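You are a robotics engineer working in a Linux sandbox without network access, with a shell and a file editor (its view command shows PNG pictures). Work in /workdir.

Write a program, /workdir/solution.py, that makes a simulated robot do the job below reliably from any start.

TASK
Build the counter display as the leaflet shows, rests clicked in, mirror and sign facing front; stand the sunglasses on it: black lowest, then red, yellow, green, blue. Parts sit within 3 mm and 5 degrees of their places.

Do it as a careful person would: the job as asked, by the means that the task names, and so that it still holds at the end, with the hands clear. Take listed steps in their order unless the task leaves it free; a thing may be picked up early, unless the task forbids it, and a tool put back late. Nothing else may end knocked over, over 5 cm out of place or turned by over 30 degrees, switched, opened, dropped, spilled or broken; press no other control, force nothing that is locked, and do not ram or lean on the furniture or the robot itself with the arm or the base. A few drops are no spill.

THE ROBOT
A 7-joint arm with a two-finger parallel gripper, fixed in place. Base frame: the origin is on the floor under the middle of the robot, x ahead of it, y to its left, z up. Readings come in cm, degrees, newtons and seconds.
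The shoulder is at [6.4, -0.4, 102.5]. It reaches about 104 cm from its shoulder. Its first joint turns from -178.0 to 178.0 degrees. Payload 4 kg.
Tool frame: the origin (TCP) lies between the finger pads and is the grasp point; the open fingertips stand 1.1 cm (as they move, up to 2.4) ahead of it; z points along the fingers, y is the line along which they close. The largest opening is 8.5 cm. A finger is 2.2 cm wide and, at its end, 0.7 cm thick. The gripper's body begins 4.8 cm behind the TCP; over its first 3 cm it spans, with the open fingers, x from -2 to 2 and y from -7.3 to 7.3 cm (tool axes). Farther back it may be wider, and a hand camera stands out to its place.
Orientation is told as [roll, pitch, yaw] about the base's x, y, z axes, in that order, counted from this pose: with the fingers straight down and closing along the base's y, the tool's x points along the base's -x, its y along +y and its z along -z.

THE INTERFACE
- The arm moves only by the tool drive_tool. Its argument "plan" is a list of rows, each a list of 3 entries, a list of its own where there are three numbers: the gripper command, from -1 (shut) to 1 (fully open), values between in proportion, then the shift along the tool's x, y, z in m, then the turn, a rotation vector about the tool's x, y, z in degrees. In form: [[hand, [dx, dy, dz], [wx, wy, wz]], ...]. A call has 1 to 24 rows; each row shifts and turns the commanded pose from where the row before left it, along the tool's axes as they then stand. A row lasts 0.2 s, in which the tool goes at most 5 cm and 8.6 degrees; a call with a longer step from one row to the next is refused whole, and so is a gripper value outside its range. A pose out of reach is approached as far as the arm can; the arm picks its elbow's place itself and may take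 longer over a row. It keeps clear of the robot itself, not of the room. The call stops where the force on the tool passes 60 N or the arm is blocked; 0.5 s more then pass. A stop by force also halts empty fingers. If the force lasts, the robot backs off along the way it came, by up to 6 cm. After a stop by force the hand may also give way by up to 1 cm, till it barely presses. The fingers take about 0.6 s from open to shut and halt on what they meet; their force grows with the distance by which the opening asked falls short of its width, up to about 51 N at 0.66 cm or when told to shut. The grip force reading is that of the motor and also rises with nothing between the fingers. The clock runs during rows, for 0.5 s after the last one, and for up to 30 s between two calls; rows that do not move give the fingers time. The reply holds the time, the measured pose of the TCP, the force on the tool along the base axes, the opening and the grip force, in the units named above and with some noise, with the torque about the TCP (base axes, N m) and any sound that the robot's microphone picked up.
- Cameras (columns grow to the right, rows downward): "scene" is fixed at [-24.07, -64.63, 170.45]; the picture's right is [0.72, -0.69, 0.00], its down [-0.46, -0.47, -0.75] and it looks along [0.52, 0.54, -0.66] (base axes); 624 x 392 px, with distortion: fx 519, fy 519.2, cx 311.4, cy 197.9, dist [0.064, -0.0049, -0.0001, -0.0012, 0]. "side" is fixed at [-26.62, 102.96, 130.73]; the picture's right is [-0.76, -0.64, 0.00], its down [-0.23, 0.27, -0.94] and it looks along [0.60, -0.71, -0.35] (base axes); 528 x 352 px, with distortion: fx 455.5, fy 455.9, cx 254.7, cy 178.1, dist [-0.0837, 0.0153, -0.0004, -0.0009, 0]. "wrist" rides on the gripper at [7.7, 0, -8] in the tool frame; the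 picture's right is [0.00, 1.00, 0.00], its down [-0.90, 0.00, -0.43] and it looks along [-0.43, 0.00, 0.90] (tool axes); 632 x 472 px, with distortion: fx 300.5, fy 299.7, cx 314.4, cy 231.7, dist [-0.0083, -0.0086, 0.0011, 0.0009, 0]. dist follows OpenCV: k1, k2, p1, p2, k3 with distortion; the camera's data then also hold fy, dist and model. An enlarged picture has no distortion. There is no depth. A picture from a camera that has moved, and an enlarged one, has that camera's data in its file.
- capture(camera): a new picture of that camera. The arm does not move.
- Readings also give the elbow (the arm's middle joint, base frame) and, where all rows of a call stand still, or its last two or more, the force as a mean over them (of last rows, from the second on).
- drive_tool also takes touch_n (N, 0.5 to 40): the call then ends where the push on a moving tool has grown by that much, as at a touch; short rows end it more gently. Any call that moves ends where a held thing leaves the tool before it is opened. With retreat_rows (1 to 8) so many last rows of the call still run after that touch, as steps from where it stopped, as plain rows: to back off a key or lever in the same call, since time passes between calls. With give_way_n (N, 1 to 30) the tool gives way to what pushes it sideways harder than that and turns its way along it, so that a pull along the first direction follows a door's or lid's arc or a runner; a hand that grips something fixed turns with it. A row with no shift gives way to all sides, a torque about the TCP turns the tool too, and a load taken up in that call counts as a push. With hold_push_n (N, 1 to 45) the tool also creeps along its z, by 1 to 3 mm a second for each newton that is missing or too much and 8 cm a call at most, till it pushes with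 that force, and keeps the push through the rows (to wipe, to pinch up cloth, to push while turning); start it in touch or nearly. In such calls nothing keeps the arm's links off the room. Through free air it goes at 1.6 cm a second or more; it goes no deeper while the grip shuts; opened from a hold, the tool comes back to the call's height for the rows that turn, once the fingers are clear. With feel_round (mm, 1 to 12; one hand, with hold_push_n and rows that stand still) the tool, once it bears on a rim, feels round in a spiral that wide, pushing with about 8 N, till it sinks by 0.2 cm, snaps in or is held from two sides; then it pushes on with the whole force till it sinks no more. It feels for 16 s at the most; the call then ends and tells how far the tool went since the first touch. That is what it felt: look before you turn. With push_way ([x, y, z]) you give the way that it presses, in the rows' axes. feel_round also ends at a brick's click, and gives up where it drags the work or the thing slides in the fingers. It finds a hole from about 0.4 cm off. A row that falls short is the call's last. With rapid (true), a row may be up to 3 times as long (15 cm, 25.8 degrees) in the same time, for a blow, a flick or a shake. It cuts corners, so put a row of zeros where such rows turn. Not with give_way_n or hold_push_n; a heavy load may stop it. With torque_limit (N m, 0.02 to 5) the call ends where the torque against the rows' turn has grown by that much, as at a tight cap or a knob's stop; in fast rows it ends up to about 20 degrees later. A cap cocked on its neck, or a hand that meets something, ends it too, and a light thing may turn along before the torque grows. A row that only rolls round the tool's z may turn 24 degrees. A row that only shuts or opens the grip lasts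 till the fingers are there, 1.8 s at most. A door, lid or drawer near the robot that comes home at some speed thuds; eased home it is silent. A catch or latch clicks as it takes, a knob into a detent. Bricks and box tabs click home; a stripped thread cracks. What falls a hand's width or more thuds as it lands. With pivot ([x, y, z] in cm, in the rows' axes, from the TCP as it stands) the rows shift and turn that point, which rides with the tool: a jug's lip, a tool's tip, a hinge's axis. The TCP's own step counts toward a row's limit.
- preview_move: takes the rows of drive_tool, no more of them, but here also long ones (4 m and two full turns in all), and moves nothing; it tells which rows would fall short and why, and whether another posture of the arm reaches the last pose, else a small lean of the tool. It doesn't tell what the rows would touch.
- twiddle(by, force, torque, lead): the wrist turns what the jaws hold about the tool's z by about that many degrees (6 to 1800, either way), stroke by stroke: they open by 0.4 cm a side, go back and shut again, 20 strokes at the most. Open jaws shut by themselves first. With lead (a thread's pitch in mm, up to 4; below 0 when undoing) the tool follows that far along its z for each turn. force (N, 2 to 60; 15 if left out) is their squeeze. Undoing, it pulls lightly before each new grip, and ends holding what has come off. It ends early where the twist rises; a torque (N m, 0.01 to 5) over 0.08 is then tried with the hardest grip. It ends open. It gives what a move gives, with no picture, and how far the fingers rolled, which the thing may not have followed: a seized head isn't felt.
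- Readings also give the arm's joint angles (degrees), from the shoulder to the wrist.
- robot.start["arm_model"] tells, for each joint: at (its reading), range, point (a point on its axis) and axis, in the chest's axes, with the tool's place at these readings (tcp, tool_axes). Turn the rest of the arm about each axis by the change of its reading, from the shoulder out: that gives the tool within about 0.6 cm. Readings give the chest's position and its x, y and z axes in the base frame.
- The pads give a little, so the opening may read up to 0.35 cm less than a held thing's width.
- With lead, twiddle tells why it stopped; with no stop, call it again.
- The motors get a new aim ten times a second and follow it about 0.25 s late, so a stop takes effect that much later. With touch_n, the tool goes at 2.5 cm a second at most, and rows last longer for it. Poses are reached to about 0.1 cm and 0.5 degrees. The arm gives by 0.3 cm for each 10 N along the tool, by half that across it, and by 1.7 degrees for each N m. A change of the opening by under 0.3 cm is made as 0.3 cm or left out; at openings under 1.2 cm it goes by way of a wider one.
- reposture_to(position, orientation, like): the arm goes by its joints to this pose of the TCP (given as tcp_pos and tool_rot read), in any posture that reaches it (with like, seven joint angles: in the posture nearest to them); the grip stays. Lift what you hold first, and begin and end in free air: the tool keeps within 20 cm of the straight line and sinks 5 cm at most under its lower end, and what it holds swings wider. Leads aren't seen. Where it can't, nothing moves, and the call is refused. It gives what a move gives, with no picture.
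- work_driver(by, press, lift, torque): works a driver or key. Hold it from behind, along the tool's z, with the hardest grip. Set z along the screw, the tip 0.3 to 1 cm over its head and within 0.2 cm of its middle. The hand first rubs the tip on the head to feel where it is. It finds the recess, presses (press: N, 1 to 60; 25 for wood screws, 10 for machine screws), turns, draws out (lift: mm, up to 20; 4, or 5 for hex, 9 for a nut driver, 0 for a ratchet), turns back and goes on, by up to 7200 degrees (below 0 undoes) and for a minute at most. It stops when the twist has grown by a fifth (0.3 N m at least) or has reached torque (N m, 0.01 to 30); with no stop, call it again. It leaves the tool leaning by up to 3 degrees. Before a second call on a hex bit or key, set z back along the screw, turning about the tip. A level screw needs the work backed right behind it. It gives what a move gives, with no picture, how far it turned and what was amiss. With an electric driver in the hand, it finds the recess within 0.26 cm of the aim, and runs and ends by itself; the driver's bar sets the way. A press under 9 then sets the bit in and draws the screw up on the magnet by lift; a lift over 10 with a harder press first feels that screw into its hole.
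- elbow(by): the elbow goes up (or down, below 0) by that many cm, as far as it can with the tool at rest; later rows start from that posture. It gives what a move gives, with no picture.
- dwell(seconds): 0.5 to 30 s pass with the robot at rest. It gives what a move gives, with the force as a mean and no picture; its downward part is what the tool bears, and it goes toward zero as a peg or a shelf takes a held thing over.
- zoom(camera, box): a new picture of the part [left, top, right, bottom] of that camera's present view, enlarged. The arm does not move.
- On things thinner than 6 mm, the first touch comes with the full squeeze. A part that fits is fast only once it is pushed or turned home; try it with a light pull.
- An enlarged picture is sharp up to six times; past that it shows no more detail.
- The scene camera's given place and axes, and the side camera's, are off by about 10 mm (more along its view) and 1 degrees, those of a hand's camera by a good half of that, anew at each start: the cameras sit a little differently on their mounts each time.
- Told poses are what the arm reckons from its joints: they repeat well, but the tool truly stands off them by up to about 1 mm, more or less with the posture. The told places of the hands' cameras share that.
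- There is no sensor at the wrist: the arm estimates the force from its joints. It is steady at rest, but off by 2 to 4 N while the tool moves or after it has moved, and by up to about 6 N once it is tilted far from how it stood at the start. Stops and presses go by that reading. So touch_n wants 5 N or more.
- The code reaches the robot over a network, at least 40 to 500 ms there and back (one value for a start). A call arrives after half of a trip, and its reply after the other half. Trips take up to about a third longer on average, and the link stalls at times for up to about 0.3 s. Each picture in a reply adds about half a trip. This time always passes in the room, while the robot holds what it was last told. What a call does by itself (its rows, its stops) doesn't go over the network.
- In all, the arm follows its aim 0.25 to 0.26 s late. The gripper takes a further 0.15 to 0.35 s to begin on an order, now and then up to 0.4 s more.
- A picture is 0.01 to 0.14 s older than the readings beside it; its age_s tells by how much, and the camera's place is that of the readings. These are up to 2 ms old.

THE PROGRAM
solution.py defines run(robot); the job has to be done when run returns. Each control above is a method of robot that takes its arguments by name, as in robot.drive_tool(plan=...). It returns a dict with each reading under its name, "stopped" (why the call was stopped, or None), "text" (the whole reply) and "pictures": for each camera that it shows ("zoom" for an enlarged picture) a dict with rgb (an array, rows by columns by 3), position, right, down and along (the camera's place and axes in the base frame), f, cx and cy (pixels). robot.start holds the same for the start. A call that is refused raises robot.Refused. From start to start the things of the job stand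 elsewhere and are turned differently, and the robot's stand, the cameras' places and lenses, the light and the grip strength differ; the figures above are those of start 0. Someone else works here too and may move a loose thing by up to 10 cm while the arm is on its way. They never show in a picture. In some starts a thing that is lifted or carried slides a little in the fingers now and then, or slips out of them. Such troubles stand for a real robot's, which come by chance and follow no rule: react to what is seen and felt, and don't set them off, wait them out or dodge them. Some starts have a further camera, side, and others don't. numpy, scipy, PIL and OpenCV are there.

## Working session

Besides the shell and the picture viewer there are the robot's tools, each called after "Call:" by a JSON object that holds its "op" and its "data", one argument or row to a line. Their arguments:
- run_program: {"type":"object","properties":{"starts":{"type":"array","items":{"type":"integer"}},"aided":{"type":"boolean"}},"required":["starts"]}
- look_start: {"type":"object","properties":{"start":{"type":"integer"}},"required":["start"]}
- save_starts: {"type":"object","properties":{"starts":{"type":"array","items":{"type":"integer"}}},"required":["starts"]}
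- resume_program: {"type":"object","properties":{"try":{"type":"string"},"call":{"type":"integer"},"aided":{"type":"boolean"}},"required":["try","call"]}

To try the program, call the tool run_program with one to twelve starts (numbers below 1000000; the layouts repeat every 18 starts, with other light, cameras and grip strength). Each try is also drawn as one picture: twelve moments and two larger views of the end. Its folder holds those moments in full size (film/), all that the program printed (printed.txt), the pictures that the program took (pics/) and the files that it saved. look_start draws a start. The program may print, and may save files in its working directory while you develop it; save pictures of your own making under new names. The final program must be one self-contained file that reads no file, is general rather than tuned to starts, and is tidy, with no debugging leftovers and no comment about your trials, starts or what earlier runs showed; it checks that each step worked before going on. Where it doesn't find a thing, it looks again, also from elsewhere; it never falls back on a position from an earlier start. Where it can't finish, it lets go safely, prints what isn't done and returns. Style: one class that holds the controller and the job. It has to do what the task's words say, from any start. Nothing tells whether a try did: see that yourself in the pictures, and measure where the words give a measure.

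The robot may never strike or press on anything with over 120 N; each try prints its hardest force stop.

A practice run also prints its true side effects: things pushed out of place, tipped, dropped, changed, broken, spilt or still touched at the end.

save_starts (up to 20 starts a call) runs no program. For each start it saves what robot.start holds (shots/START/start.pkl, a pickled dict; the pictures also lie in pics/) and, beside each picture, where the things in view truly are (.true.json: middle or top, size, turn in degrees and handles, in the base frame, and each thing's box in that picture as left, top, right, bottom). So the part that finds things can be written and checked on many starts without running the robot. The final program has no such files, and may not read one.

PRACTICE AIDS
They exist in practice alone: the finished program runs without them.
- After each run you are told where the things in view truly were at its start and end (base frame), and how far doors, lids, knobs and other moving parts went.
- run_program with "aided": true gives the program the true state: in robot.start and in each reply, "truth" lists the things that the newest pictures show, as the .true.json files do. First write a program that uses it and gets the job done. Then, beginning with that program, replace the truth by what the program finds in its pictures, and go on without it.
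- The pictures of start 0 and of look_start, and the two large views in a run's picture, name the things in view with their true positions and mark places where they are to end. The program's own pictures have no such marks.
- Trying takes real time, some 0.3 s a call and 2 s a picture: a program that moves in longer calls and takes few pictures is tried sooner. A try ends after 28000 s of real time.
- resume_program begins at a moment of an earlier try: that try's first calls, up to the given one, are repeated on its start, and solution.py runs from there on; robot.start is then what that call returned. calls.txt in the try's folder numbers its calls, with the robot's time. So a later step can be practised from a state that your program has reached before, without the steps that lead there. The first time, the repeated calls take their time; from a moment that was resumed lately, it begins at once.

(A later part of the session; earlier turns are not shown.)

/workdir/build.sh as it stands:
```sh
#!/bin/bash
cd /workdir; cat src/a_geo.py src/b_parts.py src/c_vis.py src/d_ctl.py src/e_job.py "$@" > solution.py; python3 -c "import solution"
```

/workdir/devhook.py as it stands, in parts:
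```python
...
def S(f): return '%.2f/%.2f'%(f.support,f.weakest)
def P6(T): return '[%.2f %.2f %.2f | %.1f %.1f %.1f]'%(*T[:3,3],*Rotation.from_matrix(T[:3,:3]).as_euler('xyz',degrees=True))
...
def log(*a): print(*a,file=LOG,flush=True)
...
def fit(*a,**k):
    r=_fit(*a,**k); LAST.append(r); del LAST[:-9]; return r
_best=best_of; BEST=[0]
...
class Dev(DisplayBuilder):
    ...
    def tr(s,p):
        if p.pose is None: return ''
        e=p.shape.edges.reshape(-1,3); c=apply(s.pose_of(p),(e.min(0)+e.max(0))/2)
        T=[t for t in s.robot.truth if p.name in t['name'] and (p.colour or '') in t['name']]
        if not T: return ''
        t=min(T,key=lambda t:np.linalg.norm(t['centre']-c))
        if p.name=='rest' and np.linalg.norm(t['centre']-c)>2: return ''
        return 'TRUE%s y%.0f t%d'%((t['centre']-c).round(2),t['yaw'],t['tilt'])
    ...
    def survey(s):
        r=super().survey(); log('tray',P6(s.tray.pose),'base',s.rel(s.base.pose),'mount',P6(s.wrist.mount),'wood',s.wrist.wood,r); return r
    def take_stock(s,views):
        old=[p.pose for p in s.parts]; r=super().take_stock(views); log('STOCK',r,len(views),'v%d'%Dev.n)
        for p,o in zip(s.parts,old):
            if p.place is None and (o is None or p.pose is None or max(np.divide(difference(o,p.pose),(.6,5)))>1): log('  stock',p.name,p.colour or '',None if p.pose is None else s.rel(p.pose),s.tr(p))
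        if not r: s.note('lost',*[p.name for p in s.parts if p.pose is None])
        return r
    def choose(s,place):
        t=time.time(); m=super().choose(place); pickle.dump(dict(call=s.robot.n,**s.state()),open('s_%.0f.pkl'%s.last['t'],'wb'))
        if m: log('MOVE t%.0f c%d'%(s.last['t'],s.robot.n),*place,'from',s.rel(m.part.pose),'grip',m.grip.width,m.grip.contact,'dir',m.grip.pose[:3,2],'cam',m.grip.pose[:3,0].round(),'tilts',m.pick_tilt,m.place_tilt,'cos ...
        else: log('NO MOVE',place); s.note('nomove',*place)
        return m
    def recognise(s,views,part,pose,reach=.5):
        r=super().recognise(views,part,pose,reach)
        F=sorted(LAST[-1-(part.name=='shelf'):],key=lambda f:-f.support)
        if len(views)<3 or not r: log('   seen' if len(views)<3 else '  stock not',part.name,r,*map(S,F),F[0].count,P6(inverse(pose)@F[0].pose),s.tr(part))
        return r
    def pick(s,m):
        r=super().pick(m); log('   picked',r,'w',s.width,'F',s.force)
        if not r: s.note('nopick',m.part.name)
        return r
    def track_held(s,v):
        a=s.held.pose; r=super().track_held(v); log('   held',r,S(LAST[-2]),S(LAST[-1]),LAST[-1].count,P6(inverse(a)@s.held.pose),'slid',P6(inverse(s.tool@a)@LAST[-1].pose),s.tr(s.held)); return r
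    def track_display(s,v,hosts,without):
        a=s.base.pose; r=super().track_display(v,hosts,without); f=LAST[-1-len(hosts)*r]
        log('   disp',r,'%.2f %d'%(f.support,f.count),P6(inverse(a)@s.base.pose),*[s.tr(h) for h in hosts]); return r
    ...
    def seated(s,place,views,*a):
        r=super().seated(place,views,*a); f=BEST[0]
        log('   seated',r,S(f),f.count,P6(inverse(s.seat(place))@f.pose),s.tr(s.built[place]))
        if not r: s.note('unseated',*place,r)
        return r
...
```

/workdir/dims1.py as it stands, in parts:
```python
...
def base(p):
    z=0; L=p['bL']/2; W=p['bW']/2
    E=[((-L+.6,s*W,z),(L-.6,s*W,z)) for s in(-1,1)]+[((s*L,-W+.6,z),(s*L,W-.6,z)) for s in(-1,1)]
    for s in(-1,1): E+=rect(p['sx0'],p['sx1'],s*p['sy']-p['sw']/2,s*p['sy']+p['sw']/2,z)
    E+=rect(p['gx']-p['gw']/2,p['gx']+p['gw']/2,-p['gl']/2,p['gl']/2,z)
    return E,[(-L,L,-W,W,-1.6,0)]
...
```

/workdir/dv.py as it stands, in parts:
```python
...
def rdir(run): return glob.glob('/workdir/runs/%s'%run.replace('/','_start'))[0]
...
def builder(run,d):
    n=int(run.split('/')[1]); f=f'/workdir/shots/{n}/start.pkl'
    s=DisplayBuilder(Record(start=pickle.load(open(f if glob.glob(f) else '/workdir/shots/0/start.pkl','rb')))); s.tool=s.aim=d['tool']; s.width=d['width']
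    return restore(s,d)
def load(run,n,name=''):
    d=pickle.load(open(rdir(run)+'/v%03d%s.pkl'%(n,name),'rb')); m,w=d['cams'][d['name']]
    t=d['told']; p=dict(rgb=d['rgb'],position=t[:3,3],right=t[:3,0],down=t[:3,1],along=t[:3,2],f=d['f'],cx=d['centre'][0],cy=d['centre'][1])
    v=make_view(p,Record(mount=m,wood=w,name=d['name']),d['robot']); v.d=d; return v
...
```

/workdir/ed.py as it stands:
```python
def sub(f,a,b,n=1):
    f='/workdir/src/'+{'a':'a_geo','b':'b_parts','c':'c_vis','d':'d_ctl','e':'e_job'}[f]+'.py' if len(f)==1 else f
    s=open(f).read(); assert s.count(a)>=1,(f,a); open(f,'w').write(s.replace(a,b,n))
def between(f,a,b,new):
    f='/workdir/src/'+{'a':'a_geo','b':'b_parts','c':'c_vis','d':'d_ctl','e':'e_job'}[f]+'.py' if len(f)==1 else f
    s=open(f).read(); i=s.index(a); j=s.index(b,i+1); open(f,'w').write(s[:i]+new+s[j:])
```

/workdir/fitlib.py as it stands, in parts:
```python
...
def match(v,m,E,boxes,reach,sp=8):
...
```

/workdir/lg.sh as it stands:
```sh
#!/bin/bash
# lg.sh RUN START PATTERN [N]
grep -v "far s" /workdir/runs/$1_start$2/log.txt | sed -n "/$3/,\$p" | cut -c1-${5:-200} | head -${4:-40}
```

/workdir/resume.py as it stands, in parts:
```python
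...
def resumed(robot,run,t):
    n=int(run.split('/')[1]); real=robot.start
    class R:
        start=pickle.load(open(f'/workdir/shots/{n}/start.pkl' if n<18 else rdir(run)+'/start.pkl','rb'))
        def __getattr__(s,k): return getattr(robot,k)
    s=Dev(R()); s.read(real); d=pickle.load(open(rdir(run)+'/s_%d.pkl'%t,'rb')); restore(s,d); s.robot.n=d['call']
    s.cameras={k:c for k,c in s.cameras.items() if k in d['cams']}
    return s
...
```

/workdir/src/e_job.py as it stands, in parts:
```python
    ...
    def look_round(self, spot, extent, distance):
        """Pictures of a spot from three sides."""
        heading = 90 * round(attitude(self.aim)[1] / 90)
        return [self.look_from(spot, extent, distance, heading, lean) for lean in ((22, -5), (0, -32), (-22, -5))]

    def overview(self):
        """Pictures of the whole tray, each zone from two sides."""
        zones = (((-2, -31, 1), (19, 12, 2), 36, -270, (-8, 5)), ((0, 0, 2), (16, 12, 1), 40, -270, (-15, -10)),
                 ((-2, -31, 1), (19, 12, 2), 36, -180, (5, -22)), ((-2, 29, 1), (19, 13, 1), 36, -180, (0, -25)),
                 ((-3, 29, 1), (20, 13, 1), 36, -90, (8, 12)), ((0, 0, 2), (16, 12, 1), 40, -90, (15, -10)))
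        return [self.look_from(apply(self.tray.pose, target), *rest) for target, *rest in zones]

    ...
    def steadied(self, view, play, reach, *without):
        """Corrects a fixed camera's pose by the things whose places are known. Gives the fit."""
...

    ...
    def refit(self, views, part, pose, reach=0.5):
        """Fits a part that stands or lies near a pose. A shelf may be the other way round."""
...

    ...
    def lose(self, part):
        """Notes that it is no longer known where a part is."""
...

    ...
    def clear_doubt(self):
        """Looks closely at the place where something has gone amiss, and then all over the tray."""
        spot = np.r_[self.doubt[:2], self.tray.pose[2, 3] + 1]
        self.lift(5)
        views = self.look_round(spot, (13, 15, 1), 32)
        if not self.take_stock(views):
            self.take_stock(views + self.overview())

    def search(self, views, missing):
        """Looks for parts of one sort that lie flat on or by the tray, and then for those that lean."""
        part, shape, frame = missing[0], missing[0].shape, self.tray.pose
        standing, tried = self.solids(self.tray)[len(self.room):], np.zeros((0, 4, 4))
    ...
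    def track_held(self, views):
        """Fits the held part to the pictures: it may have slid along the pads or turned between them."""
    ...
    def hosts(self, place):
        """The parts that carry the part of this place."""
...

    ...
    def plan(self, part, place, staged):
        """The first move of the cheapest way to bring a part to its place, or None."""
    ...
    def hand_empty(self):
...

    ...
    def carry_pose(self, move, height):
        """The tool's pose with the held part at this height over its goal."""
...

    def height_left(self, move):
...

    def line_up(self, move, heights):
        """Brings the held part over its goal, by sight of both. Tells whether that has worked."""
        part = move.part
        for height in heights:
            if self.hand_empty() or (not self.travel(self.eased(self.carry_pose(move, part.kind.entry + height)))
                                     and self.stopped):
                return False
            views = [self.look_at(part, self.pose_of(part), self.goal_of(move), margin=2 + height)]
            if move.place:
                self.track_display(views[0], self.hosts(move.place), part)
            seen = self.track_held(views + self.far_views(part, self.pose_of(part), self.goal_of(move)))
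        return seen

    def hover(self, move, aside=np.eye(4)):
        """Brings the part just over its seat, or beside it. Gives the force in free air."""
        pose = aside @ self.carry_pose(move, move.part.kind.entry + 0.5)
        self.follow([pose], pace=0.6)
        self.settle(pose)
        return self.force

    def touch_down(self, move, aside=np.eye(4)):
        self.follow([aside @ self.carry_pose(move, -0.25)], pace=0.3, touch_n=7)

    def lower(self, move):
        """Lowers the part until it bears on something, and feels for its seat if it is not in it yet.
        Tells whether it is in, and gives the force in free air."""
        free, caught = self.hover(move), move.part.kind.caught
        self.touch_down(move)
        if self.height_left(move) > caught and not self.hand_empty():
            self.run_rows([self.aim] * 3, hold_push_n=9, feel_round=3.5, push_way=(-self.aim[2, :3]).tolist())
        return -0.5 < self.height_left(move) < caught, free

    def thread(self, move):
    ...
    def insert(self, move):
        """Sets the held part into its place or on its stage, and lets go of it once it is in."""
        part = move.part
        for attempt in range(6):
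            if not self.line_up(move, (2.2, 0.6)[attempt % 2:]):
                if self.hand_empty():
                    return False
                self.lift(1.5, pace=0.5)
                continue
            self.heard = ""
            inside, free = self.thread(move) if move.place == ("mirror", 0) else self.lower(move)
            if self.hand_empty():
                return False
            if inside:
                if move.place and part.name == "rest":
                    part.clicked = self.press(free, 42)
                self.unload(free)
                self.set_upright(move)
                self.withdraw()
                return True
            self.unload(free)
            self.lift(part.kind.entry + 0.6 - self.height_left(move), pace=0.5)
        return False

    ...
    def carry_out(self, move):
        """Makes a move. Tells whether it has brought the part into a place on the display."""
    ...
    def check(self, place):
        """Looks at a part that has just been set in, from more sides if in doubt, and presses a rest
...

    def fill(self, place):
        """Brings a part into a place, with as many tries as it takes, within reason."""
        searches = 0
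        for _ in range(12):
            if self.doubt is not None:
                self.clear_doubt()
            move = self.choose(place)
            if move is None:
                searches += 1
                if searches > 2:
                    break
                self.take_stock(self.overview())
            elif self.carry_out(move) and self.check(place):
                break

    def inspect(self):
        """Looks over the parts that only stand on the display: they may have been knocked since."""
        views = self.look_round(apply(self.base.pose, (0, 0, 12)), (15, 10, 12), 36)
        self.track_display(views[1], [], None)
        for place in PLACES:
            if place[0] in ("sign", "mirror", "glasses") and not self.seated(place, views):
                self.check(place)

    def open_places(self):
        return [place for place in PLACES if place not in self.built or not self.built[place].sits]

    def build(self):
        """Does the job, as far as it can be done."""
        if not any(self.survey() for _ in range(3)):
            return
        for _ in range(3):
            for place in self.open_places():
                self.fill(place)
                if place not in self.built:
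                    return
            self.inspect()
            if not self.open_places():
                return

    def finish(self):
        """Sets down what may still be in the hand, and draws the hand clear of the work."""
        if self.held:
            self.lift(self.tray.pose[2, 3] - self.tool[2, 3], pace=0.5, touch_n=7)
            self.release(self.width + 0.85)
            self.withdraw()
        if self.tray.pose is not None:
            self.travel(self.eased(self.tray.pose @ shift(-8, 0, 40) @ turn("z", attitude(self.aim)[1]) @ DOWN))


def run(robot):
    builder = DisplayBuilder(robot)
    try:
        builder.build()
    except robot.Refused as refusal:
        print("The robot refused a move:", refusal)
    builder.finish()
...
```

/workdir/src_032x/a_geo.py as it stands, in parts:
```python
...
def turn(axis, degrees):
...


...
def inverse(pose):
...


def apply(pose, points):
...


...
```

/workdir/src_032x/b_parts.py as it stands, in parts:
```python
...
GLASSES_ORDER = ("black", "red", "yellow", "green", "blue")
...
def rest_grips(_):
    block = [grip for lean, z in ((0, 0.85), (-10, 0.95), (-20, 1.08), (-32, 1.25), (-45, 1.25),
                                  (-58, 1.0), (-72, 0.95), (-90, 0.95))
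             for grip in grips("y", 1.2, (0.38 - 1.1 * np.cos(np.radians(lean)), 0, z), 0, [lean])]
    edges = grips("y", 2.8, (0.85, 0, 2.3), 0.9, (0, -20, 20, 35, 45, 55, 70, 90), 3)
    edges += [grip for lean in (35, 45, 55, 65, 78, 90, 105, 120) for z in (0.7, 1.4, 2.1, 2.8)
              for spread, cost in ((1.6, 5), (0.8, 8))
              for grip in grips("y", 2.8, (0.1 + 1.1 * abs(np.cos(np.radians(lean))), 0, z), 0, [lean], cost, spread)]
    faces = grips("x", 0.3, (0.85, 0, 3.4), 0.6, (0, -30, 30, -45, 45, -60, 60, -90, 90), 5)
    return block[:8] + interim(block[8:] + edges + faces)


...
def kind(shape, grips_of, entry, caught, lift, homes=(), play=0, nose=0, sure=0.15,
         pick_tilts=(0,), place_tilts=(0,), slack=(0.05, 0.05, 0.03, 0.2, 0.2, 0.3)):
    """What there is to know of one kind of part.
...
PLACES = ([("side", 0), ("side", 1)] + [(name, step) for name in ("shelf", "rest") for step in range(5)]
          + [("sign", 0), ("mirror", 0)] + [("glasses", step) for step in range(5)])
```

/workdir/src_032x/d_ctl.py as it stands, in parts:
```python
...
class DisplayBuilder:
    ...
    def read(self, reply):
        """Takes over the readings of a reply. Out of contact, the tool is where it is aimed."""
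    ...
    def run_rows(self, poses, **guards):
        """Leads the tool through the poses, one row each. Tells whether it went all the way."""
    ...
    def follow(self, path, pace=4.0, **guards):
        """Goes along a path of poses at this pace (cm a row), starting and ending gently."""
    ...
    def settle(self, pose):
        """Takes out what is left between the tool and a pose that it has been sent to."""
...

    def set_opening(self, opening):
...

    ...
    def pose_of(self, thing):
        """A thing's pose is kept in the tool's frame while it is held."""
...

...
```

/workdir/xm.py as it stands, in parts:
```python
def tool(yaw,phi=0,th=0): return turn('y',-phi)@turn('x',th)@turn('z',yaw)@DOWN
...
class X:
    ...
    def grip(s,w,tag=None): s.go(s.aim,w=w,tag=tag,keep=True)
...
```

```bash
cd /workdir && cat > t18.py <<'EOF'
exec(open('/workdir/dv.py').read())
import os,time
def err(s,p,T):
    e=p.shape.edges.reshape(-1,3); c=apply(s.pose_of(p),(e.min(0)+e.max(0))/2)
    T=[t for t in T if p.name in t['name'] and (p.colour or '') in t['name']]
    if not T: return None
    t=min(T,key=lambda t:np.linalg.norm(t['centre']-c))
    return t['centre']-c if np.linalg.norm(t['centre']-c)<2.5 else None
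_fit=fit; L=[]
def fit(*a,**k):
    r=_fit(*a,**k); L.append(r); return r
for run in sys.argv[1:]:
    for f in sorted(glob.glob(rdir(run)+'/v???.pkl')):
        n=int(f[-7:-4]); d=pickle.load(open(f,'rb'))
        if not any(p[4] for p in d['parts']): continue
        v=load(run,n); s=builder(run,d); v.camera=s.wrist; p=s.held; V=[v]
        place=None
        for name in ('scene','side'):
            if os.path.exists(rdir(run)+'/v%03d%s.pkl'%(n,name)):
                w=load(run,n,name); s2=builder(run,w.d)
                r=s2.steadied(w,(0.15,0.15,0.1,0.01,0.01,0.05),0.4,s2.held); s=s2; p=s.held
                if r.support>.3 and r.count>100: V.append(w)
        e0=err(s,p,d['truth']); del L[:]; r=s.track_held(V); e=err(s,p,d['truth'])
        cam=inverse(p.pose)[:3,0].round()
        print(run,n,p.name,'cam',cam,r,len(V),'%.2f/%.2f %.2f'%(L[0].support,L[0].weakest,L[1].support),L[0].count,'hunt' if len(L)>2 else '',e0,e,'BAD' if (not r or len(L)>2 or (e is not None and np.abs(e).max()>.25)) else '')
EOF
(python3 t18.py 032/18 032/20 032/22 032/24 > /tmp/h1.txt &  python3 t18.py 032/25 032/27 032/28 032/29 > /tmp/h2.txt; wait); cat /tmp/h1.txt /tmp/h2.txt | grep BAD | cut -c1-150; cat /tmp/h1.txt /tmp/h2.txt | python3 -c "
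import sys,re,collections,numpy as np
D=collections.defaultdict(list)
for l in sys.stdin:
    m=re.match(r'\S+ \d+ (\w+) cam (\[.*?\]) \w+ (\d) (\S+)/',l); D[m[1],m[2].replace('-0.',' 0.').replace(' ',''),m[3]].append(float(m[4]))
for k in sorted(D): print(k,len(D[k]),np.percentile(D[k],[0,25,50]).round(2))"
```

```text
032/18 46 shelf cam [ 0. -1.  0.] True 3 0.43/0.31 0.59 461  [-0.09 -0.02  0.09] [-0.06  0.    0.44] BAD
032/18 66 shelf cam [ 0. -1.  1.] True 3 0.43/0.32 0.61 446  [-0.1   0.01  0.09] [-0.08  0.07  0.32] BAD
032/18 102 shelf cam [-0.  1. -1.] True 3 0.33/0.26 0.51 537  [-0.05  0.07  0.  ] [-0.07 -0.4  -0.12] BAD
032/18 103 shelf cam [-0.  1. -1.] True 3 0.35/0.31 0.52 475  [-0.02  0.02 -0.05] [-0.04 -0.67 -0.27] BAD
032/20 89 glasses cam [ 0. -1. -0.] True 3 0.54/0.39 0.55 632  [-0.29  0.03  0.07] [-0.29 -0.    0.05] BAD
032/20 92 glasses cam [ 0. -1. -0.] True 3 0.60/0.43 0.61 592  [-0.15  0.06 -0.09] [-0.27  0.04 -0.06] BAD
032/20 93 glasses cam [ 0. -1. -0.] True 3 0.60/0.44 0.60 664  [-0.25  0.08  0.01] [-0.28  0.03  0.01] BAD
032/20 96 glasses cam [ 0. -1. -0.] True 3 0.61/0.44 0.61 621  [-0.17  0.08  0.02] [-0.31  0.02  0.03] BAD
032/20 97 glasses cam [ 0. -1. -0.] True 3 0.60/0.44 0.60 682  [-0.29  0.04 -0.01] [-0.27  0.03 -0.  ] BAD
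032/20 101 glasses cam [ 0. -1. -0.] True 3 0.60/0.45 0.59 688  [-0.27  0.04 -0.01] [-0.32  0.03 -0.05] BAD
032/20 104 glasses cam [-0. -1.  0.] True 3 0.60/0.42 0.62 594  [-0.29  0.1  -0.2 ] [-0.27  0.06 -0.12] BAD
032/24 71 glasses cam [ 0. -1.  0.] True 3 0.54/0.35 0.55 676  [-0.27  0.03  0.02] [-0.26  0.02  0.  ] BAD
032/24 74 glasses cam [ 0. -1.  0.] True 3 0.61/0.43 0.62 612  [-0.18  0.12 -0.02] [-0.28  0.04 -0.06] BAD
032/24 75 glasses cam [ 0. -1.  0.] True 3 0.60/0.40 0.60 675  [-0.24  0.06 -0.07] [-0.26  0.08 -0.05] BAD
032/24 78 glasses cam [ 0. -1.  0.] True 3 0.61/0.47 0.61 611  [-0.2   0.13  0.03] [-0.27  0.09 -0.04] BAD
032/24 82 glasses cam [ 0. -1.  0.] True 3 0.62/0.47 0.63 592  [-0.17  0.07 -0.04] [-0.28  0.03 -0.07] BAD
032/24 83 glasses cam [ 0. -1.  0.] True 3 0.59/0.44 0.60 667  [-0.29  0.03 -0.03] [-0.27  0.04 -0.06] BAD
032/25 44 rest cam [-1.  0.  0.] True 3 0.03/0.00 0.49 30  [-0.1   0.01 -1.36] [-0.24  0.01 -1.38] BAD
032/25 45 rest cam [-1.  0.  0.] True 3 0.19/0.12 0.23 31 hunt [-0.17 -0.1  -1.36] [ 0.45 -0.13 -0.58] BAD
032/25 46 rest cam [-1.  0.  0.] True 3 0.65/0.50 0.68 50  [ 0.33 -0.05 -0.75] [ 0.39 -0.05 -0.75] BAD
032/25 47 rest cam [-1.  0.  0.] True 3 0.62/0.48 0.66 49  [ 0.41 -0.06 -0.67] [ 0.41 -0.06 -0.62] BAD
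032/25 48 rest cam [-1.  0.  0.] True 3 0.68/0.52 0.66 41  [ 0.37 -0.1  -0.58] [ 0.34 -0.1  -0.58] BAD
032/25 49 rest cam [-1.  0.  0.] True 3 0.72/0.59 0.73 50  [ 0.32 -0.05 -0.68] [ 0.34 -0.05 -0.68] BAD
032/25 50 rest cam [-1.  0.  0.] True 3 0.70/0.58 0.71 50  [ 0.35 -0.06 -0.63] [ 0.32 -0.06 -0.63] BAD
032/27 78 glasses cam [-0. -1.  0.] True 3 0.61/0.47 0.62 481  [-0.14  0.14  0.01] [-0.28  0.09 -0.04] BAD
032/27 79 glasses cam [ 0. -1.  0.] True 3 0.58/0.41 0.58 524  [-0.35  0.09  0.02] [-0.37  0.08 -0.02] BAD
032/27 82 glasses cam [ 0. -1. -0.] True 3 0.64/0.49 0.63 459  [-0.08  0.14 -0.07] [-0.31  0.14 -0.08] BAD
032/27 83 glasses cam [ 0. -1. -0.] True 3 0.63/0.52 0.62 506  [-0.36  0.13 -0.03] [-0.34  0.12 -0.03] BAD
032/27 86 glasses cam [ 0. -1. -0.] True 3 0.62/0.53 0.63 502  [-0.13  0.06 -0.03] [-0.33  0.05 -0.04] BAD
032/27 87 glasses cam [ 0. -1.  0.] True 3 0.61/0.49 0.61 563  [-0.33  0.05  0.04] [-0.33  0.06 -0.01] BAD
032/27 90 glasses cam [ 0. -1.  0.] True 3 0.63/0.55 0.64 467  [-0.07  0.11 -0.  ] [-0.28  0.08 -0.04] BAD
032/27 91 glasses cam [ 0. -1.  0.] True 3 0.62/0.51 0.62 531  [-0.3   0.08 -0.03] [-0.32  0.06 -0.04] BAD
032/27 94 glasses cam [-0. -1. -0.] True 3 0.64/0.47 0.65 634  [-0.23  0.11 -0.05] [-0.27  0.16 -0.06] BAD
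032/27 95 glasses cam [-0. -1. -0.] True 3 0.61/0.43 0.62 701  [-0.3   0.08 -0.1 ] [-0.33  0.06 -0.1 ] BAD
032/29 84 glasses cam [ 0. -1. -0.] True 3 0.65/0.50 0.64 518  [-0.18  0.11 -0.06] [-0.25  0.11 -0.03] BAD
032/29 85 glasses cam [ 0. -1. -0.] True 3 0.64/0.50 0.64 568  [-0.25  0.18 -0.05] [-0.28  0.15 -0.04] BAD
032/29 93 glasses cam [ 0. -1.  0.] True 3 0.63/0.47 0.63 601  [-0.21  0.14 -0.06] [-0.26  0.11 -0.05] BAD
('glasses', '[0.-1.0.]', '3') 50 [0.51 0.59 0.61]
('mirror', '[0.-1.0.]', '3') 10 [0.42 0.69 0.7 ]
('mirror', '[0.1.0.]', '3') 2 [0.75 0.75 0.75]
('rest', '[-1.0.0.]', '3') 11 [0.03 0.48 0.52]
('rest', '[-1.0.1.]', '3') 2 [0.7 0.7 0.7]
('rest', '[0.0.-1.]', '3') 2 [0.66 0.68 0.69]
('rest', '[0.0.1.]', '2') 1 [0.8 0.8 0.8]
('rest', '[0.0.1.]', '3') 19 [0.43 0.5  0.53]
('rest', '[1.0.0.]', '3') 60 [0.31 0.53 0.58]
('shelf', '[0.-1.-1.]', '3') 1 [0.78 0.78 0.78]
('shelf', '[0.-1.0.]', '3') 112 [0.42 0.79 0.8 ]
('shelf', '[0.-1.1.]', '3') 4 [0.43 0.44 0.46]
('shelf', '[0.1.-1.]', '3') 3 [0.33 0.34 0.35]
('shelf', '[0.1.0.]', '3') 10 [0.38 0.4  0.76]
('side', '[-1.0.0.]', '3') 32 [0.68 0.73 0.74]
('sign', '[0.-1.0.]', '3') 6 [0.74 0.76 0.78]
('sign', '[0.1.0.]', '3') 6 [0.67 0.72 0.78]
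```

```bash
cd /workdir && for f in runs/0{17,18,19,2?,3?}_start*/log.txt; do [ -f $f ] && awk -v f=$f '/^MOVE/{m=$0} /left the tool/{split(m,a," "); print f, a[2],a[3],a[4],a[5], $2}' $f; done | cut -c1-90; ls runs | wc -l
```

```text
runs/017_start3/log.txt t131.2 ('shelf', 1) from t143.1
runs/019_start3/log.txt t262 c179 shelf 4 t279.1
runs/019_start3/log.txt t288 c196 shelf 4 t303.1
runs/019_start8/log.txt t224 c166 shelf 4 t238.3
runs/029_start13/log.txt t209 c112 shelf 1 t224.7
runs/029_start13/log.txt t307 c178 shelf 3 t326.0
runs/029_start3/log.txt t717 c471 glasses 2 t729.9
runs/029_start8/log.txt t257 c185 shelf 4 t266.9
runs/032_start18/log.txt t118 c65 shelf 0 t140.1
runs/032_start18/log.txt t211 c131 shelf 2 t226.1
runs/032_start20/log.txt t581 c415 mirror 0 t597.7
runs/032_start25/log.txt t300 c187 rest 0 t514.9
64
```

```bash
cd /workdir && ./lg.sh 032 20 "MOVE t581" 30 150; awk '$1>=420 && $1<=430' runs/032_start20/moves.txt | cut -c1-170; for r in "029 13 224.7" "029 13 326.0" "029 8 266.9" "032 18 140.1" "032 18 226.1" "029 3 729.9"; do set -- $r; echo $r; grep -B2 " t$3 " runs/$1_start$2/moves.txt | cut -c1-150; done
```

```text
MOVE t581 c415 mirror 0 from [14.58 -28.48 0.09 | -0.0 -0.3 0.1] grip 0.3 [ 0.   -3.   10.25] dir [ 0.  0. -1.] cam [-0. -1.  0.] tilts 0 0 cost 0.8 
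   v79 t589 c418 q [-18  55  25  43 -21  85 -55] w 2.29
   seen mirror True 0.81/0.70 149 [0.01 0.08 0.01 | 0.0 0.2 -0.2] TRUE[-0.09 -0.03  0.06] y-90 t0
   ! t597.7 [64.82, -29.02, 89.68] [0.5, 0.9, 0.5] w 0.0 ['stopped in row 7: the held thing left the tool; the commanded pose is now t']
   picked True w 0.0 F [0.5 0.9 0.5]
   v80 t602 c427 q [-32  56  17  28 -31 103 -54] w 3.0
   v81 t605 c429 q [-24  18  17 113 -50  33 -13] w 3.0
   v82 t609 c432 q [  9  36  21  76  10  61 -86] w 3.0
STOCK True 3 v82
  stock mirror  [14.60 -28.46 0.13 | -0.1 -0.6 -0.1] TRUE[-0.05  0.01  0.03] y-90 t0
MOVE t609 c432 mirror 0 from [14.60 -28.46 0.13 | -0.1 -0.6 -0.1] grip 0.3 [ 0.   -3.   10.25] dir [ 0.  0. -1.] cam [-0. -1.  0.] tilts 0 0 cost 0.8 
   v83 t612 c434 q [-23  54  11  44  -9  83 -60] w 2.29
   seen mirror True 0.82/0.66 149 [0.06 0.02 0.01 | 0.0 -0.2 -0.1] TRUE[-0.09 -0.    0.02] y-90 t0
   picked True w 0.3 F [-0.5  1.3  1.9]
   v84 t624 c440 q [  4  38  11  45  -7  97 -86] w 0.3
   disp True 0.71 868 [0.03 0.09 -0.02 | 0.0 0.0 0.0] TRUE[-0.09  0.05 -0.03] y-90 t0 TRUE[-0.05  0.01 -0.08] y-90 t0
   held True 0.42/0.08 0.72/0.70 359 [0.06 -0.15 -0.74 | -0.1 -0.1 -0.2] slid [0.06 -0.15 -0.74 | -0.1 -0.1 -0.2] TRUE[-0.09  0.02 -0.06] y-90 t1
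   v85 t626 c444 q [  4  38  11  48  -7  95 -86] w 0.3
   disp True 0.71 1028 [-0.03 0.00 -0.01 | 0.0 0.0 0.0] TRUE[-0.06  0.05 -0.02] y-90 t0 TRUE[-0.02  0.02 -0.07] y-90 t0
   held True 0.71/0.69 0.71/0.69 379 [0.00 -0.01 -0.02 | 0.0 -0.0 0.0] slid [0.01 0.00 -0.04 | 0.2 -0.0 0.0] TRUE[-0.05  0.07 -0.07] y-90 t0
   wipe x True calls 448 461
   threaded True left 2.25 F [ 2.  -1.4  4.2] lat [-0.47  0.1 ]
   v86 t648 c465 q [  4  38  12  44  -7 100 -86] w 1.18
   disp True 0.71 1237 [-0.07 -0.05 -0.02 | 0.0 0.0 0.0] TRUE[-0.08  0.11 -0.  ] y-90 t0 TRUE[ 0.05  0.07 -0.05] y-90 t0
   seated True 0.66/0.64 461 [0.08 -0.01 0.06 | -0.1 -0.3 -0.0] TRUE[-0.01  0.1   0.04] y-90 t0
MOVE t648 c467 glasses 0 from [2.78 -25.18 -0.02 | -0.0 4.3 -0.3] grip 1.3 [ 0.25 -3.6   3.75] dir [ 0.  0. -1.] cam [-0. -1.  0.] tilts 2 3 cost 0.0 
   v87 t653 c469 q [-21  44  13  79  -9  60 -55] w 2.89
   seen glasses True 0.59/0.33 472 [0.02 0.05 -0.01 | -0.0 -0.5 -0.0] TRUE[-0.29 -0.01  0.1 ] y-90 t6
   picked True w 1.29 F [ 3.   0.8 -0.7]
   v88 t663 c474 q [  3  16   6 122  -4  38 -84] w 1.29
420 drive_ 2 t593.5 [64.9, -28.91, 86.82] [-0.2, -0.1, 89.9] F [0.3, -0.5, 0.5] w 2.29 
421 drive_ 2 t594.5 [64.83, -28.99, 86.86] [-0.2, -0.1, 89.8] F [1.1, 1.0, 1.7] w 2.29 
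422 drive_ 2 t596.0 [64.82, -28.99, 86.87] [-0.2, -0.1, 89.9] F [0.8, 0.9, 1.7] w 0.3 
423 drive_ 7 touch_n t597.7 [64.82, -29.02, 89.68] [-0.2, -0.1, 89.8] F [0.5, 0.9, 0.5] w 0.0 stopped in row 7: the held thing left the tool; th
424 drive_ 2 t599.1 [64.82, -29.02, 89.68] [-0.2, -0.1, 89.8] F [0.4, 0.9, 0.7] w 3.0 
425 drive_ 4 t600.5 [64.81, -29.06, 94.72] [-0.2, -0.1, 89.8] F [1.0, 1.0, 0.1] w 3.0 
426 drive_ 6 t602.2 [62.7, -29.32, 99.49] [-4.8, -16.9, 90.0] F [1.1, 1.6, -1.2] w 3.0 
428 drive_ 8 t604.9 [52.2, -22.26, 95.89] [-32.1, 0.1, 89.8] F [1.4, 1.0, 1.6] w 3.0 
430 drive_ 8 t607.3 [62.7, -13.61, 96.44] [-5.3, 22.1, 90.2] F [0.1, -1.0, 0.8] w 3.0 
029 13 224.7
117 drive_ 2 t221.0 [73.92, 34.84, 77.64] [-0.5, -20.3, 90.0] F [-1.2, 0.8, 0.0] w 3.0 
118 drive_ 5 touch_n t222.8 [73.87, 34.84, 79.21] [-0.5, -20.3, 90.0] F [-1.7, 0.2, -1.3] w 3.0 
119 drive_ 16 t224.7 [67.3, 33.16, 90.63] [-0.6, -20.3, 90.0] F [0.3, 0.7, 0.0] w 0.0 stopped in row 5: the held thing left the tool; th
029 13 326.0
185 drive_ 2 t321.7 [50.22, 33.33, 78.4] [-0.1, 0.1, 89.1] F [-1.4, -0.5, -1.6] w 0.29 
186 drive_ 5 touch_n t323.6 [50.19, 33.3, 79.98] [-0.1, 0.2, 89.1] F [-0.7, 1.1, -1.4] w 0.29 
187 drive_ 9 t326.0 [63.96, 36.72, 81.41] [0.2, -0.1, 90.2] F [-0.5, 1.1, -1.1] w 0.0 stopped in row 9: the held thing left the tool; th
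029 8 266.9
190 drive_ 2 t263.2 [57.37, 36.6, 77.38] [-0.2, 0.0, 88.8] F [0.1, -0.4, -0.8] w 4.6 
192 drive_ 2 t265.4 [57.35, 36.58, 77.43] [-0.2, 0.0, 88.8] F [-0.1, -0.7, -0.6] w 3.0 
193 drive_ 5 touch_n t266.9 [57.31, 36.57, 79.04] [-0.2, 0.0, 88.8] F [0.0, -0.6, -1.4] w 1.92 stopped in row 5: the held thing left the tool; th
032 18 140.1
73 drive_ 2 t136.6 [40.88, 35.49, 77.44] [0.0, 0.0, 90.2] F [0.7, 2.8, -0.3] w 3.01 
74 drive_ 5 touch_n t138.2 [40.85, 35.45, 78.99] [0.0, 0.0, 90.2] F [1.0, 1.2, -1.1] w 3.01 
75 drive_ 14 t140.1 [40.73, 21.76, 88.78] [0.0, -0.5, 89.8] F [1.9, 3.6, 0.5] w 0.0 stopped in row 8: the held thing left the tool; th
032 18 226.1
136 drive_ 2 t221.3 [52.88, 35.49, 77.4] [-0.2, 0.0, 89.9] F [1.0, 1.1, 1.0] w 3.01 
137 drive_ 5 touch_n t222.9 [52.91, 35.49, 79.03] [-0.2, 0.0, 89.9] F [0.9, 0.9, -2.6] w 3.01 
138 drive_ 15 t226.1 [50.26, 7.54, 90.61] [0.1, 0.0, 90.3] F [0.7, 1.0, 0.1] w 0.61 stopped in row 13: the held thing left the tool; t
029 3 729.9
475 drive_ 2 t726.3 [69.46, -11.39, 80.03] [1.3, 0.0, 89.4] F [-0.5, 0.6, 1.1] w 1.27 
476 drive_ 7 touch_n t728.3 [69.51, -11.38, 82.65] [1.3, 0.0, 89.4] F [-1.2, 0.6, -0.6] w 1.27 
477 drive_ 15 t729.9 [69.5, -11.38, 95.1] [1.5, -0.1, 89.3] F [-1.9, 1.0, 0.4] w 0.0 stopped in row 5: the held thing left the tool; th
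```

```bash
cd /workdir && cat > /tmp/p.py <<'EOF'
from ed import *
between('e','    def hover(self','    def touch_down','''    def hover(self, move, aside=np.eye(4)):
        """Brings the part just over its seat, or beside it. Gives the force in free air."""
        pose, free = aside @ self.carry_pose(move, move.part.kind.entry + 0.5), self.force
        if not self.follow([pose], pace=0.6, touch_n=8):
            return free
        self.settle(pose)
        return self.force

''')
sub('e','''        if self.height_left(move) > caught and not self.hand_empty():
            self.run_rows([self.aim] * 3, hold_push_n=9, feel_round=3.5, push_way=(-self.aim[2, :3]).tolist())
        return -0.5 < self.height_left(move) < caught, free
''','''        if self.height_left(move) > caught and not self.hand_empty() and "snap" not in self.heard:
            self.run_rows([self.aim] * 3, hold_push_n=9, feel_round=3.5, push_way=(-self.aim[2, :3]).tolist())
        return -0.5 < self.height_left(move) < caught or "snap" in self.heard, free
''')
sub('e','''        part = move.part
        for attempt in range(6):''','''        part, self.heard = move.part, ""
        for attempt in range(6):''')
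sub('e','''            self.heard = ""
            inside, free''','''            inside, free''')
sub('b','(0.38 - 1.1 * np.cos','(0.3 - 1.1 * np.cos')
between('e','    def fill(self','    def finish','''    def inspect(self):
        """Looks over the parts that stand loosely on the display: they may have been knocked since."""
        views = self.look_round(apply(self.base.pose, (0, 0, 12)), (15, 10, 12), 36)
        self.track_display(views[1], [], None)
        carriers = [host.place for place in self.built for host in self.hosts(place)]
        for place in [place for place in self.built if place[0] != "rest" and place not in carriers]:
            if not self.seated(place, views):
                self.check(place)

    def open_places(self):
        return [place for place in PLACES if place not in self.built or not self.built[place].sits]

    def fill(self):
        """Fills the open places in their order, with as many tries as it takes, within reason.
        Tells whether there is a part in each."""
        tries = dict.fromkeys(PLACES, 12)
        while True:
            while self.doubt is not None:
                self.clear_doubt()
            place = next((place for place in self.open_places() if tries[place] > 0 or place not in self.built), None)
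            if place is None or tries[place] <= 0:
                return place is None
            move = self.choose(place)
            tries[place] -= 1 if move else 4
            if move is None:
                self.take_stock(self.overview())
            elif self.carry_out(move):
                self.check(place)

    def build(self):
        """Does the job, as far as it can be done."""
        if not any(self.survey() for _ in range(3)):
            return
        for _ in range(3):
            if not self.fill():
                return
            self.inspect()
            if not self.open_places():
                return

''')
sub('e','''            self.take_stock(views + self.overview())

''','''            self.take_stock(views + self.overview())
        if self.built and abs(apply(inverse(self.base.pose), spot)[1]) < 18:
            self.inspect()

''')
sub('e','''        """Looks closely at the place where something has gone amiss, and then all over the tray."""''','''        """Looks closely at the place where something has gone amiss, and then all over the tray and
        the display if need be."""''')
between('devhook.py','    def recognise','    def pick','''    def refit(s,*a):
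        s.rf=super().refit(*a); return s.rf
    def recognise(s,views,part,poses,*a,**k):
        s.rf=None; r=super().recognise(views,part,poses,*a,**k)
        if len(poses)==1 and (len(views)<3 or not r): log('   seen' if len(views)<3 else '  stock not',part.name,r,S(s.rf),s.rf.count,P6(inverse(poses[0])@s.rf.pose),s.tr(part))
        return r
''')
between('devhook.py','    def track_held','    def track_display','''    def track_held(s,v):
        a=s.held.pose; del LAST[:]; r=super().track_held(v); log('   held',r,S(LAST[0]),S(LAST[1]),LAST[0].count,'HUNT '+S(BEST[0]) if len(LAST)>2 else '',P6(inverse(a)@s.held.pose),s.tr(s.held)); return r
''')
sub('devhook.py','del LAST[:-9]','del LAST[:-40]')
EOF
python3 /tmp/p.py && ls runs/032_start18/s_*.pkl | tr '\n' ' ' | sed 's#runs/032_start18/##g'; grep -n "MOVE\|! t" runs/032_start18/log.txt | cut -c1-170 | head -12; cat e1.py
```

```text
s_1118.pkl s_1160.pkl s_118.pkl s_1199.pkl s_1234.pkl s_1270.pkl s_1306.pkl s_1340.pkl s_1374.pkl s_1431.pkl s_1467.pkl s_1494.pkl s_150.pkl s_1529.pkl s_183.pkl s_211.pkl s_266.pkl s_466.pkl s_656.pkl s_68.pkl s_891.pkl s_94.pkl 32:MOVE t68 c24 side 0 from [-0.19 13.70 0.15 | 0.0 -0.1 -0.0] grip 0.6 [3.8 0.  9.6] dir [ 0.  0. -1.] cam [-1.  0.  0.] tilts 0 0 cost 0.3 
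52:MOVE t94 c45 side 1 from [-0.19 -13.69 0.13 | -0.0 0.1 -0.0] grip 0.6 [3.8 0.  9.6] dir [ 0.  0. -1.] cam [-1.  0.  0.] tilts 0 0 cost 4.0 
72:MOVE t118 c65 shelf 0 from [-9.51 27.99 -0.02 | -0.0 -0.0 0.1] grip 3.0 [0.   0.   0.15] dir [ 0.  0. -1.] cam [-0. -1.  0.] tilts 0 0 cost 0.0 
78:   ! t140.1 [40.73, 21.76, 88.78] [1.9, 3.6, 0.5] w 0.0 ['heard: thud', 'stopped in row 8: the held thing left the tool; the commanded pose is now t']
80:   ! t148.0 [29.2, 25.69, 96.01] [1.9, 1.3, -0.4] w 3.01 ['out of reach, approached as far as the arm can: row 7 (row 7: joint 7 at it']
85:MOVE t150 c83 shelf 0 from [-9.84 20.30 0.79 | -4.7 -1.4 2.3] grip 3.0 [0.   0.   0.15] dir [ 0.  0. -1.] cam [-0. -1.  0.] tilts 0 0 cost 0.0 
107:MOVE t183 c108 shelf 1 from [-15.51 28.01 0.04 | -0.1 0.0 0.1] grip 3.0 [0.   0.   0.15] dir [ 0.  0. -1.] cam [-0. -1.  0.] tilts 0 0 cost 0.0 
129:MOVE t211 c131 shelf 2 from [2.52 28.02 0.01 | -0.1 -0.1 -0.1] grip 3.0 [0.   0.   0.15] dir [ 0.  0. -1.] cam [-0. -1.  0.] tilts 0 0 cost 0.0 
135:   ! t226.1 [50.26, 7.54, 90.61] [0.7, 1.0, 0.1] w 0.61 ['stopped in row 13: the held thing left the tool; the commanded pose is now ']
149:MOVE t266 c160 shelf 2 from [8.49 28.03 0.00 | -0.2 -0.5 -0.0] grip 3.0 [0.   0.   0.15] dir [ 0.  0. -1.] cam [-0. -1.  0.] tilts 0 0 cost 0.0 
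217:MOVE t466 c255 shelf 2 from [-0.46 0.99 9.76 | 6.4 -0.4 -0.1] grip 3.0 [0.   0.   0.15] dir [ 0.  0. -1.] cam [-0. -1.  0.] tilts 0 0 cost 0.0 
283:MOVE t656 c346 shelf 2 from [-0.62 1.07 9.80 | 6.4 -0.1 -2.5] grip 3.0 [0.   0.   0.15] dir [ 0.  0. -1.] cam [-0. -1.  0.] tilts 0 0 cost 0.0 
@guarded
def run(robot):
    s=resumed(robot,'029/3',717)
    p=[p for p in s.parts if p.colour=='yellow'][0]
    s.opening=3.0
    s.lose(p)
    print(s.fill(('glasses',2)))
    s.finish()
```

```bash
cd /workdir && cat > /tmp/p.py <<'EOF'
from ed import *
between('e','    def choose(self','    # ------------------------------------------------------------------------ handling','''    def over_base(self, point):
        return (np.abs(apply(inverse(self.base.pose), point)[:2]) < (17, 13)).all()

    def choose(self, place):
        """The best next move toward filling a place. A part that has fallen onto the display comes
        first, since the next one might shut it in."""
        name, number = place
        parts = [self.built[place]] if place in self.built else [
            part for part in self.parts if part.name == name and part.place is None
            and part.pose is not None and part.colour in (None, GLASSES_ORDER[number])]
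        fallen = [part for part in parts if self.over_base(part.pose[:3, 3])]
        for group, staged in itertools.product((fallen, parts), (False, True)):
            moves = [move for move in (self.plan(part, place, staged) for part in group) if move]
            best = min(moves, key=lambda move: move.cost, default=None)
            if best and (staged or best.grip.final):
                return best
        return None

''')
EOF
python3 /tmp/p.py; cat > e1.py <<'EOF'
@guarded
def run(robot):
    s=resumed(robot,'032/18',211)
    p=min([p for p in s.parts if p.name=='shelf'],key=lambda p:np.linalg.norm((inverse(s.tray.pose)@p.pose)[:2,3]-(2.5,28)))
    p.pose=s.tool@turn('z',90)@turn('x',180)
    s.lose(p); s.set_opening(3.0)
    global PLACES
    PLACES=PLACES[:7]
    print(s.fill())
    s.finish()
EOF
./build.sh devhook.py resume.py e1.py; rm -f log.txt moves.txt; sed -n 137,141p runs/032_start18/calls.txt | cut -c1-150
```

```text
137 222.9 s drive_tool
138 226.1 s drive_tool
139 227.5 s drive_tool
140 229.1 s drive_tool
141 230.5 s drive_tool
```

Call:
{"op": "resume_program", "data": {
  "try": "032_start18",
  "call": 138,
  "aided": true
}}

```text
start 18: the program ran to its end; ended at 354 s after 88 calls; force stops 0; side effects: none; picture: runs/033_start18/film.png
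truly, at the start (base frame, cm): stepped side middle [50.1, 21.2, 84.3], turned -90.0 degrees; stepped side middle [50.1, -6.2, 84.3], turned -90.0 degrees; display shelf middle [34.8, 35.5, 75.6], turned -90.0 degrees; black display sunglasses middle [53.1, -17.7, 77.3], turned -90.0 degrees; display shelf middle [40.8, 35.5, 75.6], turned -90.0 degrees; red display sunglasses middle [35.1, -17.7, 77.3], turned -90.0 degrees; display shelf middle [46.8, 35.5, 75.6], turned -90.0 degrees; yellow display sunglasses middle [59.1, -17.7, 77.3], turned -90.0 degrees; display shelf middle [52.8, 35.5, 75.6], turned -90.0 degrees; green display sunglasses middle [41.1, -17.7, 77.3], turned -90.0 degrees; display shelf middle [58.8, 35.5, 75.6], turned -90.0 degrees; blue display sunglasses middle [47.1, -17.7, 77.3], turned -90.0 degrees; display mirror middle [64.8, -21.0, 80.5], turned -90.0 degrees; name sign middle [64.8, 35.5, 76.7], turned -90.0 degrees; nose rest middle [35.3, -30.5, 77.6], turned -90.0 degrees; nose rest middle [41.3, -30.5, 77.6], turned -90.0 degrees
truly, at the end (base frame, cm): stepped side middle [51.1, 15.7, 84.7], turned -90.0 degrees; stepped side middle [51.1, -0.7, 84.7], turned -90.0 degrees; display shelf middle [45.3, 7.5, 81.6], turned -90.0 degrees; black display sunglasses middle [53.2, -17.7, 77.3], turned -90.0 degrees; display shelf middle [40.6, 7.5, 78.8], turned -90.0 degrees; red display sunglasses middle [35.2, -17.7, 77.3], turned -90.0 degrees; display shelf middle [59.7, 7.5, 90.0], turned -90.0 degrees; yellow display sunglasses middle [59.2, -17.7, 77.3], turned -90.0 degrees; display shelf middle [50.1, 7.5, 84.4], turned -90.0 degrees; green display sunglasses middle [41.2, -17.7, 77.3], turned -90.0 degrees; display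 shelf middle [54.9, 7.6, 87.2], turned -90.0 degrees; blue display sunglasses middle [47.2, -17.7, 77.3], turned -90.0 degrees; display mirror middle [64.8, -21.0, 80.5], turned -90.0 degrees; name sign middle [64.8, 35.5, 76.7], turned -90.0 degrees; nose rest middle [35.3, -30.5, 77.6], turned -90.0 degrees; nose rest middle [41.3, -30.5, 77.6], turned -90.0 degrees
True
notes [] real 166
```

```bash
cd /workdir && ./lg.sh 033 18 "v1 " 36 170
```

```text
   v1 t231 c135 q [  8  20  29 100 -34  70 -57] w 3.01
   v2 t235 c137 q [  89    6   42  134   48   35 -173] w 3.01
   v3 t237 c139 q [  53   33   25   83    8   73 -123] w 3.01
STOCK True 3 v3
  stock shelf  [1.34 1.12 6.05 | 27.5 -0.0 11.3] TRUE[-0.05  0.05 -0.09] y-79 t27
   v4 t245 c141 q [  6  13  30  80 -29  92 -67] w 3.01
   v5 t247 c143 q [  45    6   22   86    7   80 -114] w 3.01
   v6 t249 c145 q [  51   28   20   63   12   98 -120] w 3.01
   disp True 0.76 763 [-0.00 0.00 0.03 | 0.0 0.0 0.0]
   seated True 0.81/0.66 447 [-0.01 -0.01 0.04 | 0.5 0.9 -0.0] TRUE[-0.12  0.01  0.04] y-90 t0
   seated True 0.82/0.75 496 [-0.00 0.01 0.25 | 1.0 -0.2 0.2] TRUE[-0.12  0.09  0.05] y-90 t0
MOVE t249 c145 shelf 2 from [1.34 1.12 6.05 | 27.5 -0.0 11.3] grip 3.0 [0.   0.   0.15] dir [ 0.  0. -1.] cam [0. 1. 0.] tilts 0 0 cost 0.4 
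   v7 t258 c148 q [-28  42 -30  91  -8  59 110] w 4.61
   seen shelf True 0.86/0.80 243 [-0.03 0.00 -0.03 | 0.0 -0.0 -0.1] TRUE[-0.01  0.04 -0.07] y-79 t27
   v8 t263 c152 q [-26  46 -29  95  -8  50 110] w 4.61
   seen shelf True 0.85/0.82 199 [0.01 -0.04 0.01 | -0.1 0.0 0.1] TRUE[-0.03  0.08 -0.06] y-79 t27
   picked True w 3.01 F [ 0.4  0.4 -3.2]
   v9 t270 c156 q [ -4  30 -20  99  12  53  69] w 3.01
   disp True 0.68 815 [-0.04 -0.07 -0.01 | 0.0 0.0 -0.0] TRUE[-0.04  0.03  0.  ] y-90 t0 TRUE[-0.01  0.04  0.01] y-90 t0
   held True 0.82/0.80 0.82/0.79 458  [0.02 -0.03 -0.04 | 0.0 -0.2 -0.1] TRUE[-0.02  0.1  -0.05] y-90 t0
   v10 t272 c160 q [ -4  31 -20 100  13  51  69] w 3.01
   disp True 0.70 837 [-0.01 0.02 -0.02 | 0.0 0.0 0.0] TRUE[-0.03  0.02  0.01] y-90 t0 TRUE[0.   0.03 0.02] y-90 t0
   held True 0.82/0.81 0.82/0.81 478  [-0.02 0.00 -0.04 | 0.0 -0.0 0.1] TRUE[ 0.02  0.04 -0.  ] y-90 t0
   lowered left 0.02 F [-0.3 -0.6  2. ] lat [-0.03  0.07]
   v11 t284 c169 q [ -5  28 -21  97  12  56  70] w 3.9
   disp True 0.70 945 [0.03 -0.00 0.01 | 0.0 0.0 0.0] TRUE[-0.04  0.03 -0.  ] y-90 t0 TRUE[-0.02  0.04  0.01] y-90 t0
   seated True 0.81/0.78 701 [0.01 0.03 0.01 | 0.1 -0.4 0.2] TRUE[-0.08  0.12 -0.06] y-90 t0
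MOVE t284 c171 shelf 3 from [8.51 28.01 -0.01 | -0.1 -0.3 0.1] grip 3.0 [0.   0.   0.15] dir [ 0.  0. -1.] cam [-0. -1.  0.] tilts 0 0 cost 0.0 
   v12 t293 c174 q [  42   56   19   58  -16   68 -114] w 4.64
   seen shelf True 0.79/0.76 239 [0.05 0.02 0.02 | 0.2 0.0 -0.1] TRUE[-0.07 -0.   -0.04] y-90 t0
   v13 t296 c176 q [  42   60   18   61  -18   61 -114] w 4.64
   seen shelf True 0.80/0.70 201 [-0.00 0.00 -0.01 | -0.0 0.0 -0.1] TRUE[-0.06 -0.01 -0.03] y-90 t0
   picked True w 3.01 F [ 1.6  2.3 -1.2]
   v14 t304 c180 q [ 22  32  21  88 -13  62 -88] w 3.01
   disp True 0.69 824 [0.02 0.02 0.04 | 0.0 0.0 -0.0] TRUE[-0.06  0.03 -0.04] y-90 t0 TRUE[-0.05  0.01 -0.04] y-90 t0
   held True 0.82/0.81 0.82/0.81 486  [0.10 0.01 0.05 | 0.0 -0.3 -0.1] TRUE[-0.08  0.02 -0.06] y-90 t0
```

```bash
cd /workdir && ./build.sh devhook.py; rm -f log.txt moves.txt; rm -rf src_032x; cp -r src src_034
```

```text
(no output)
```

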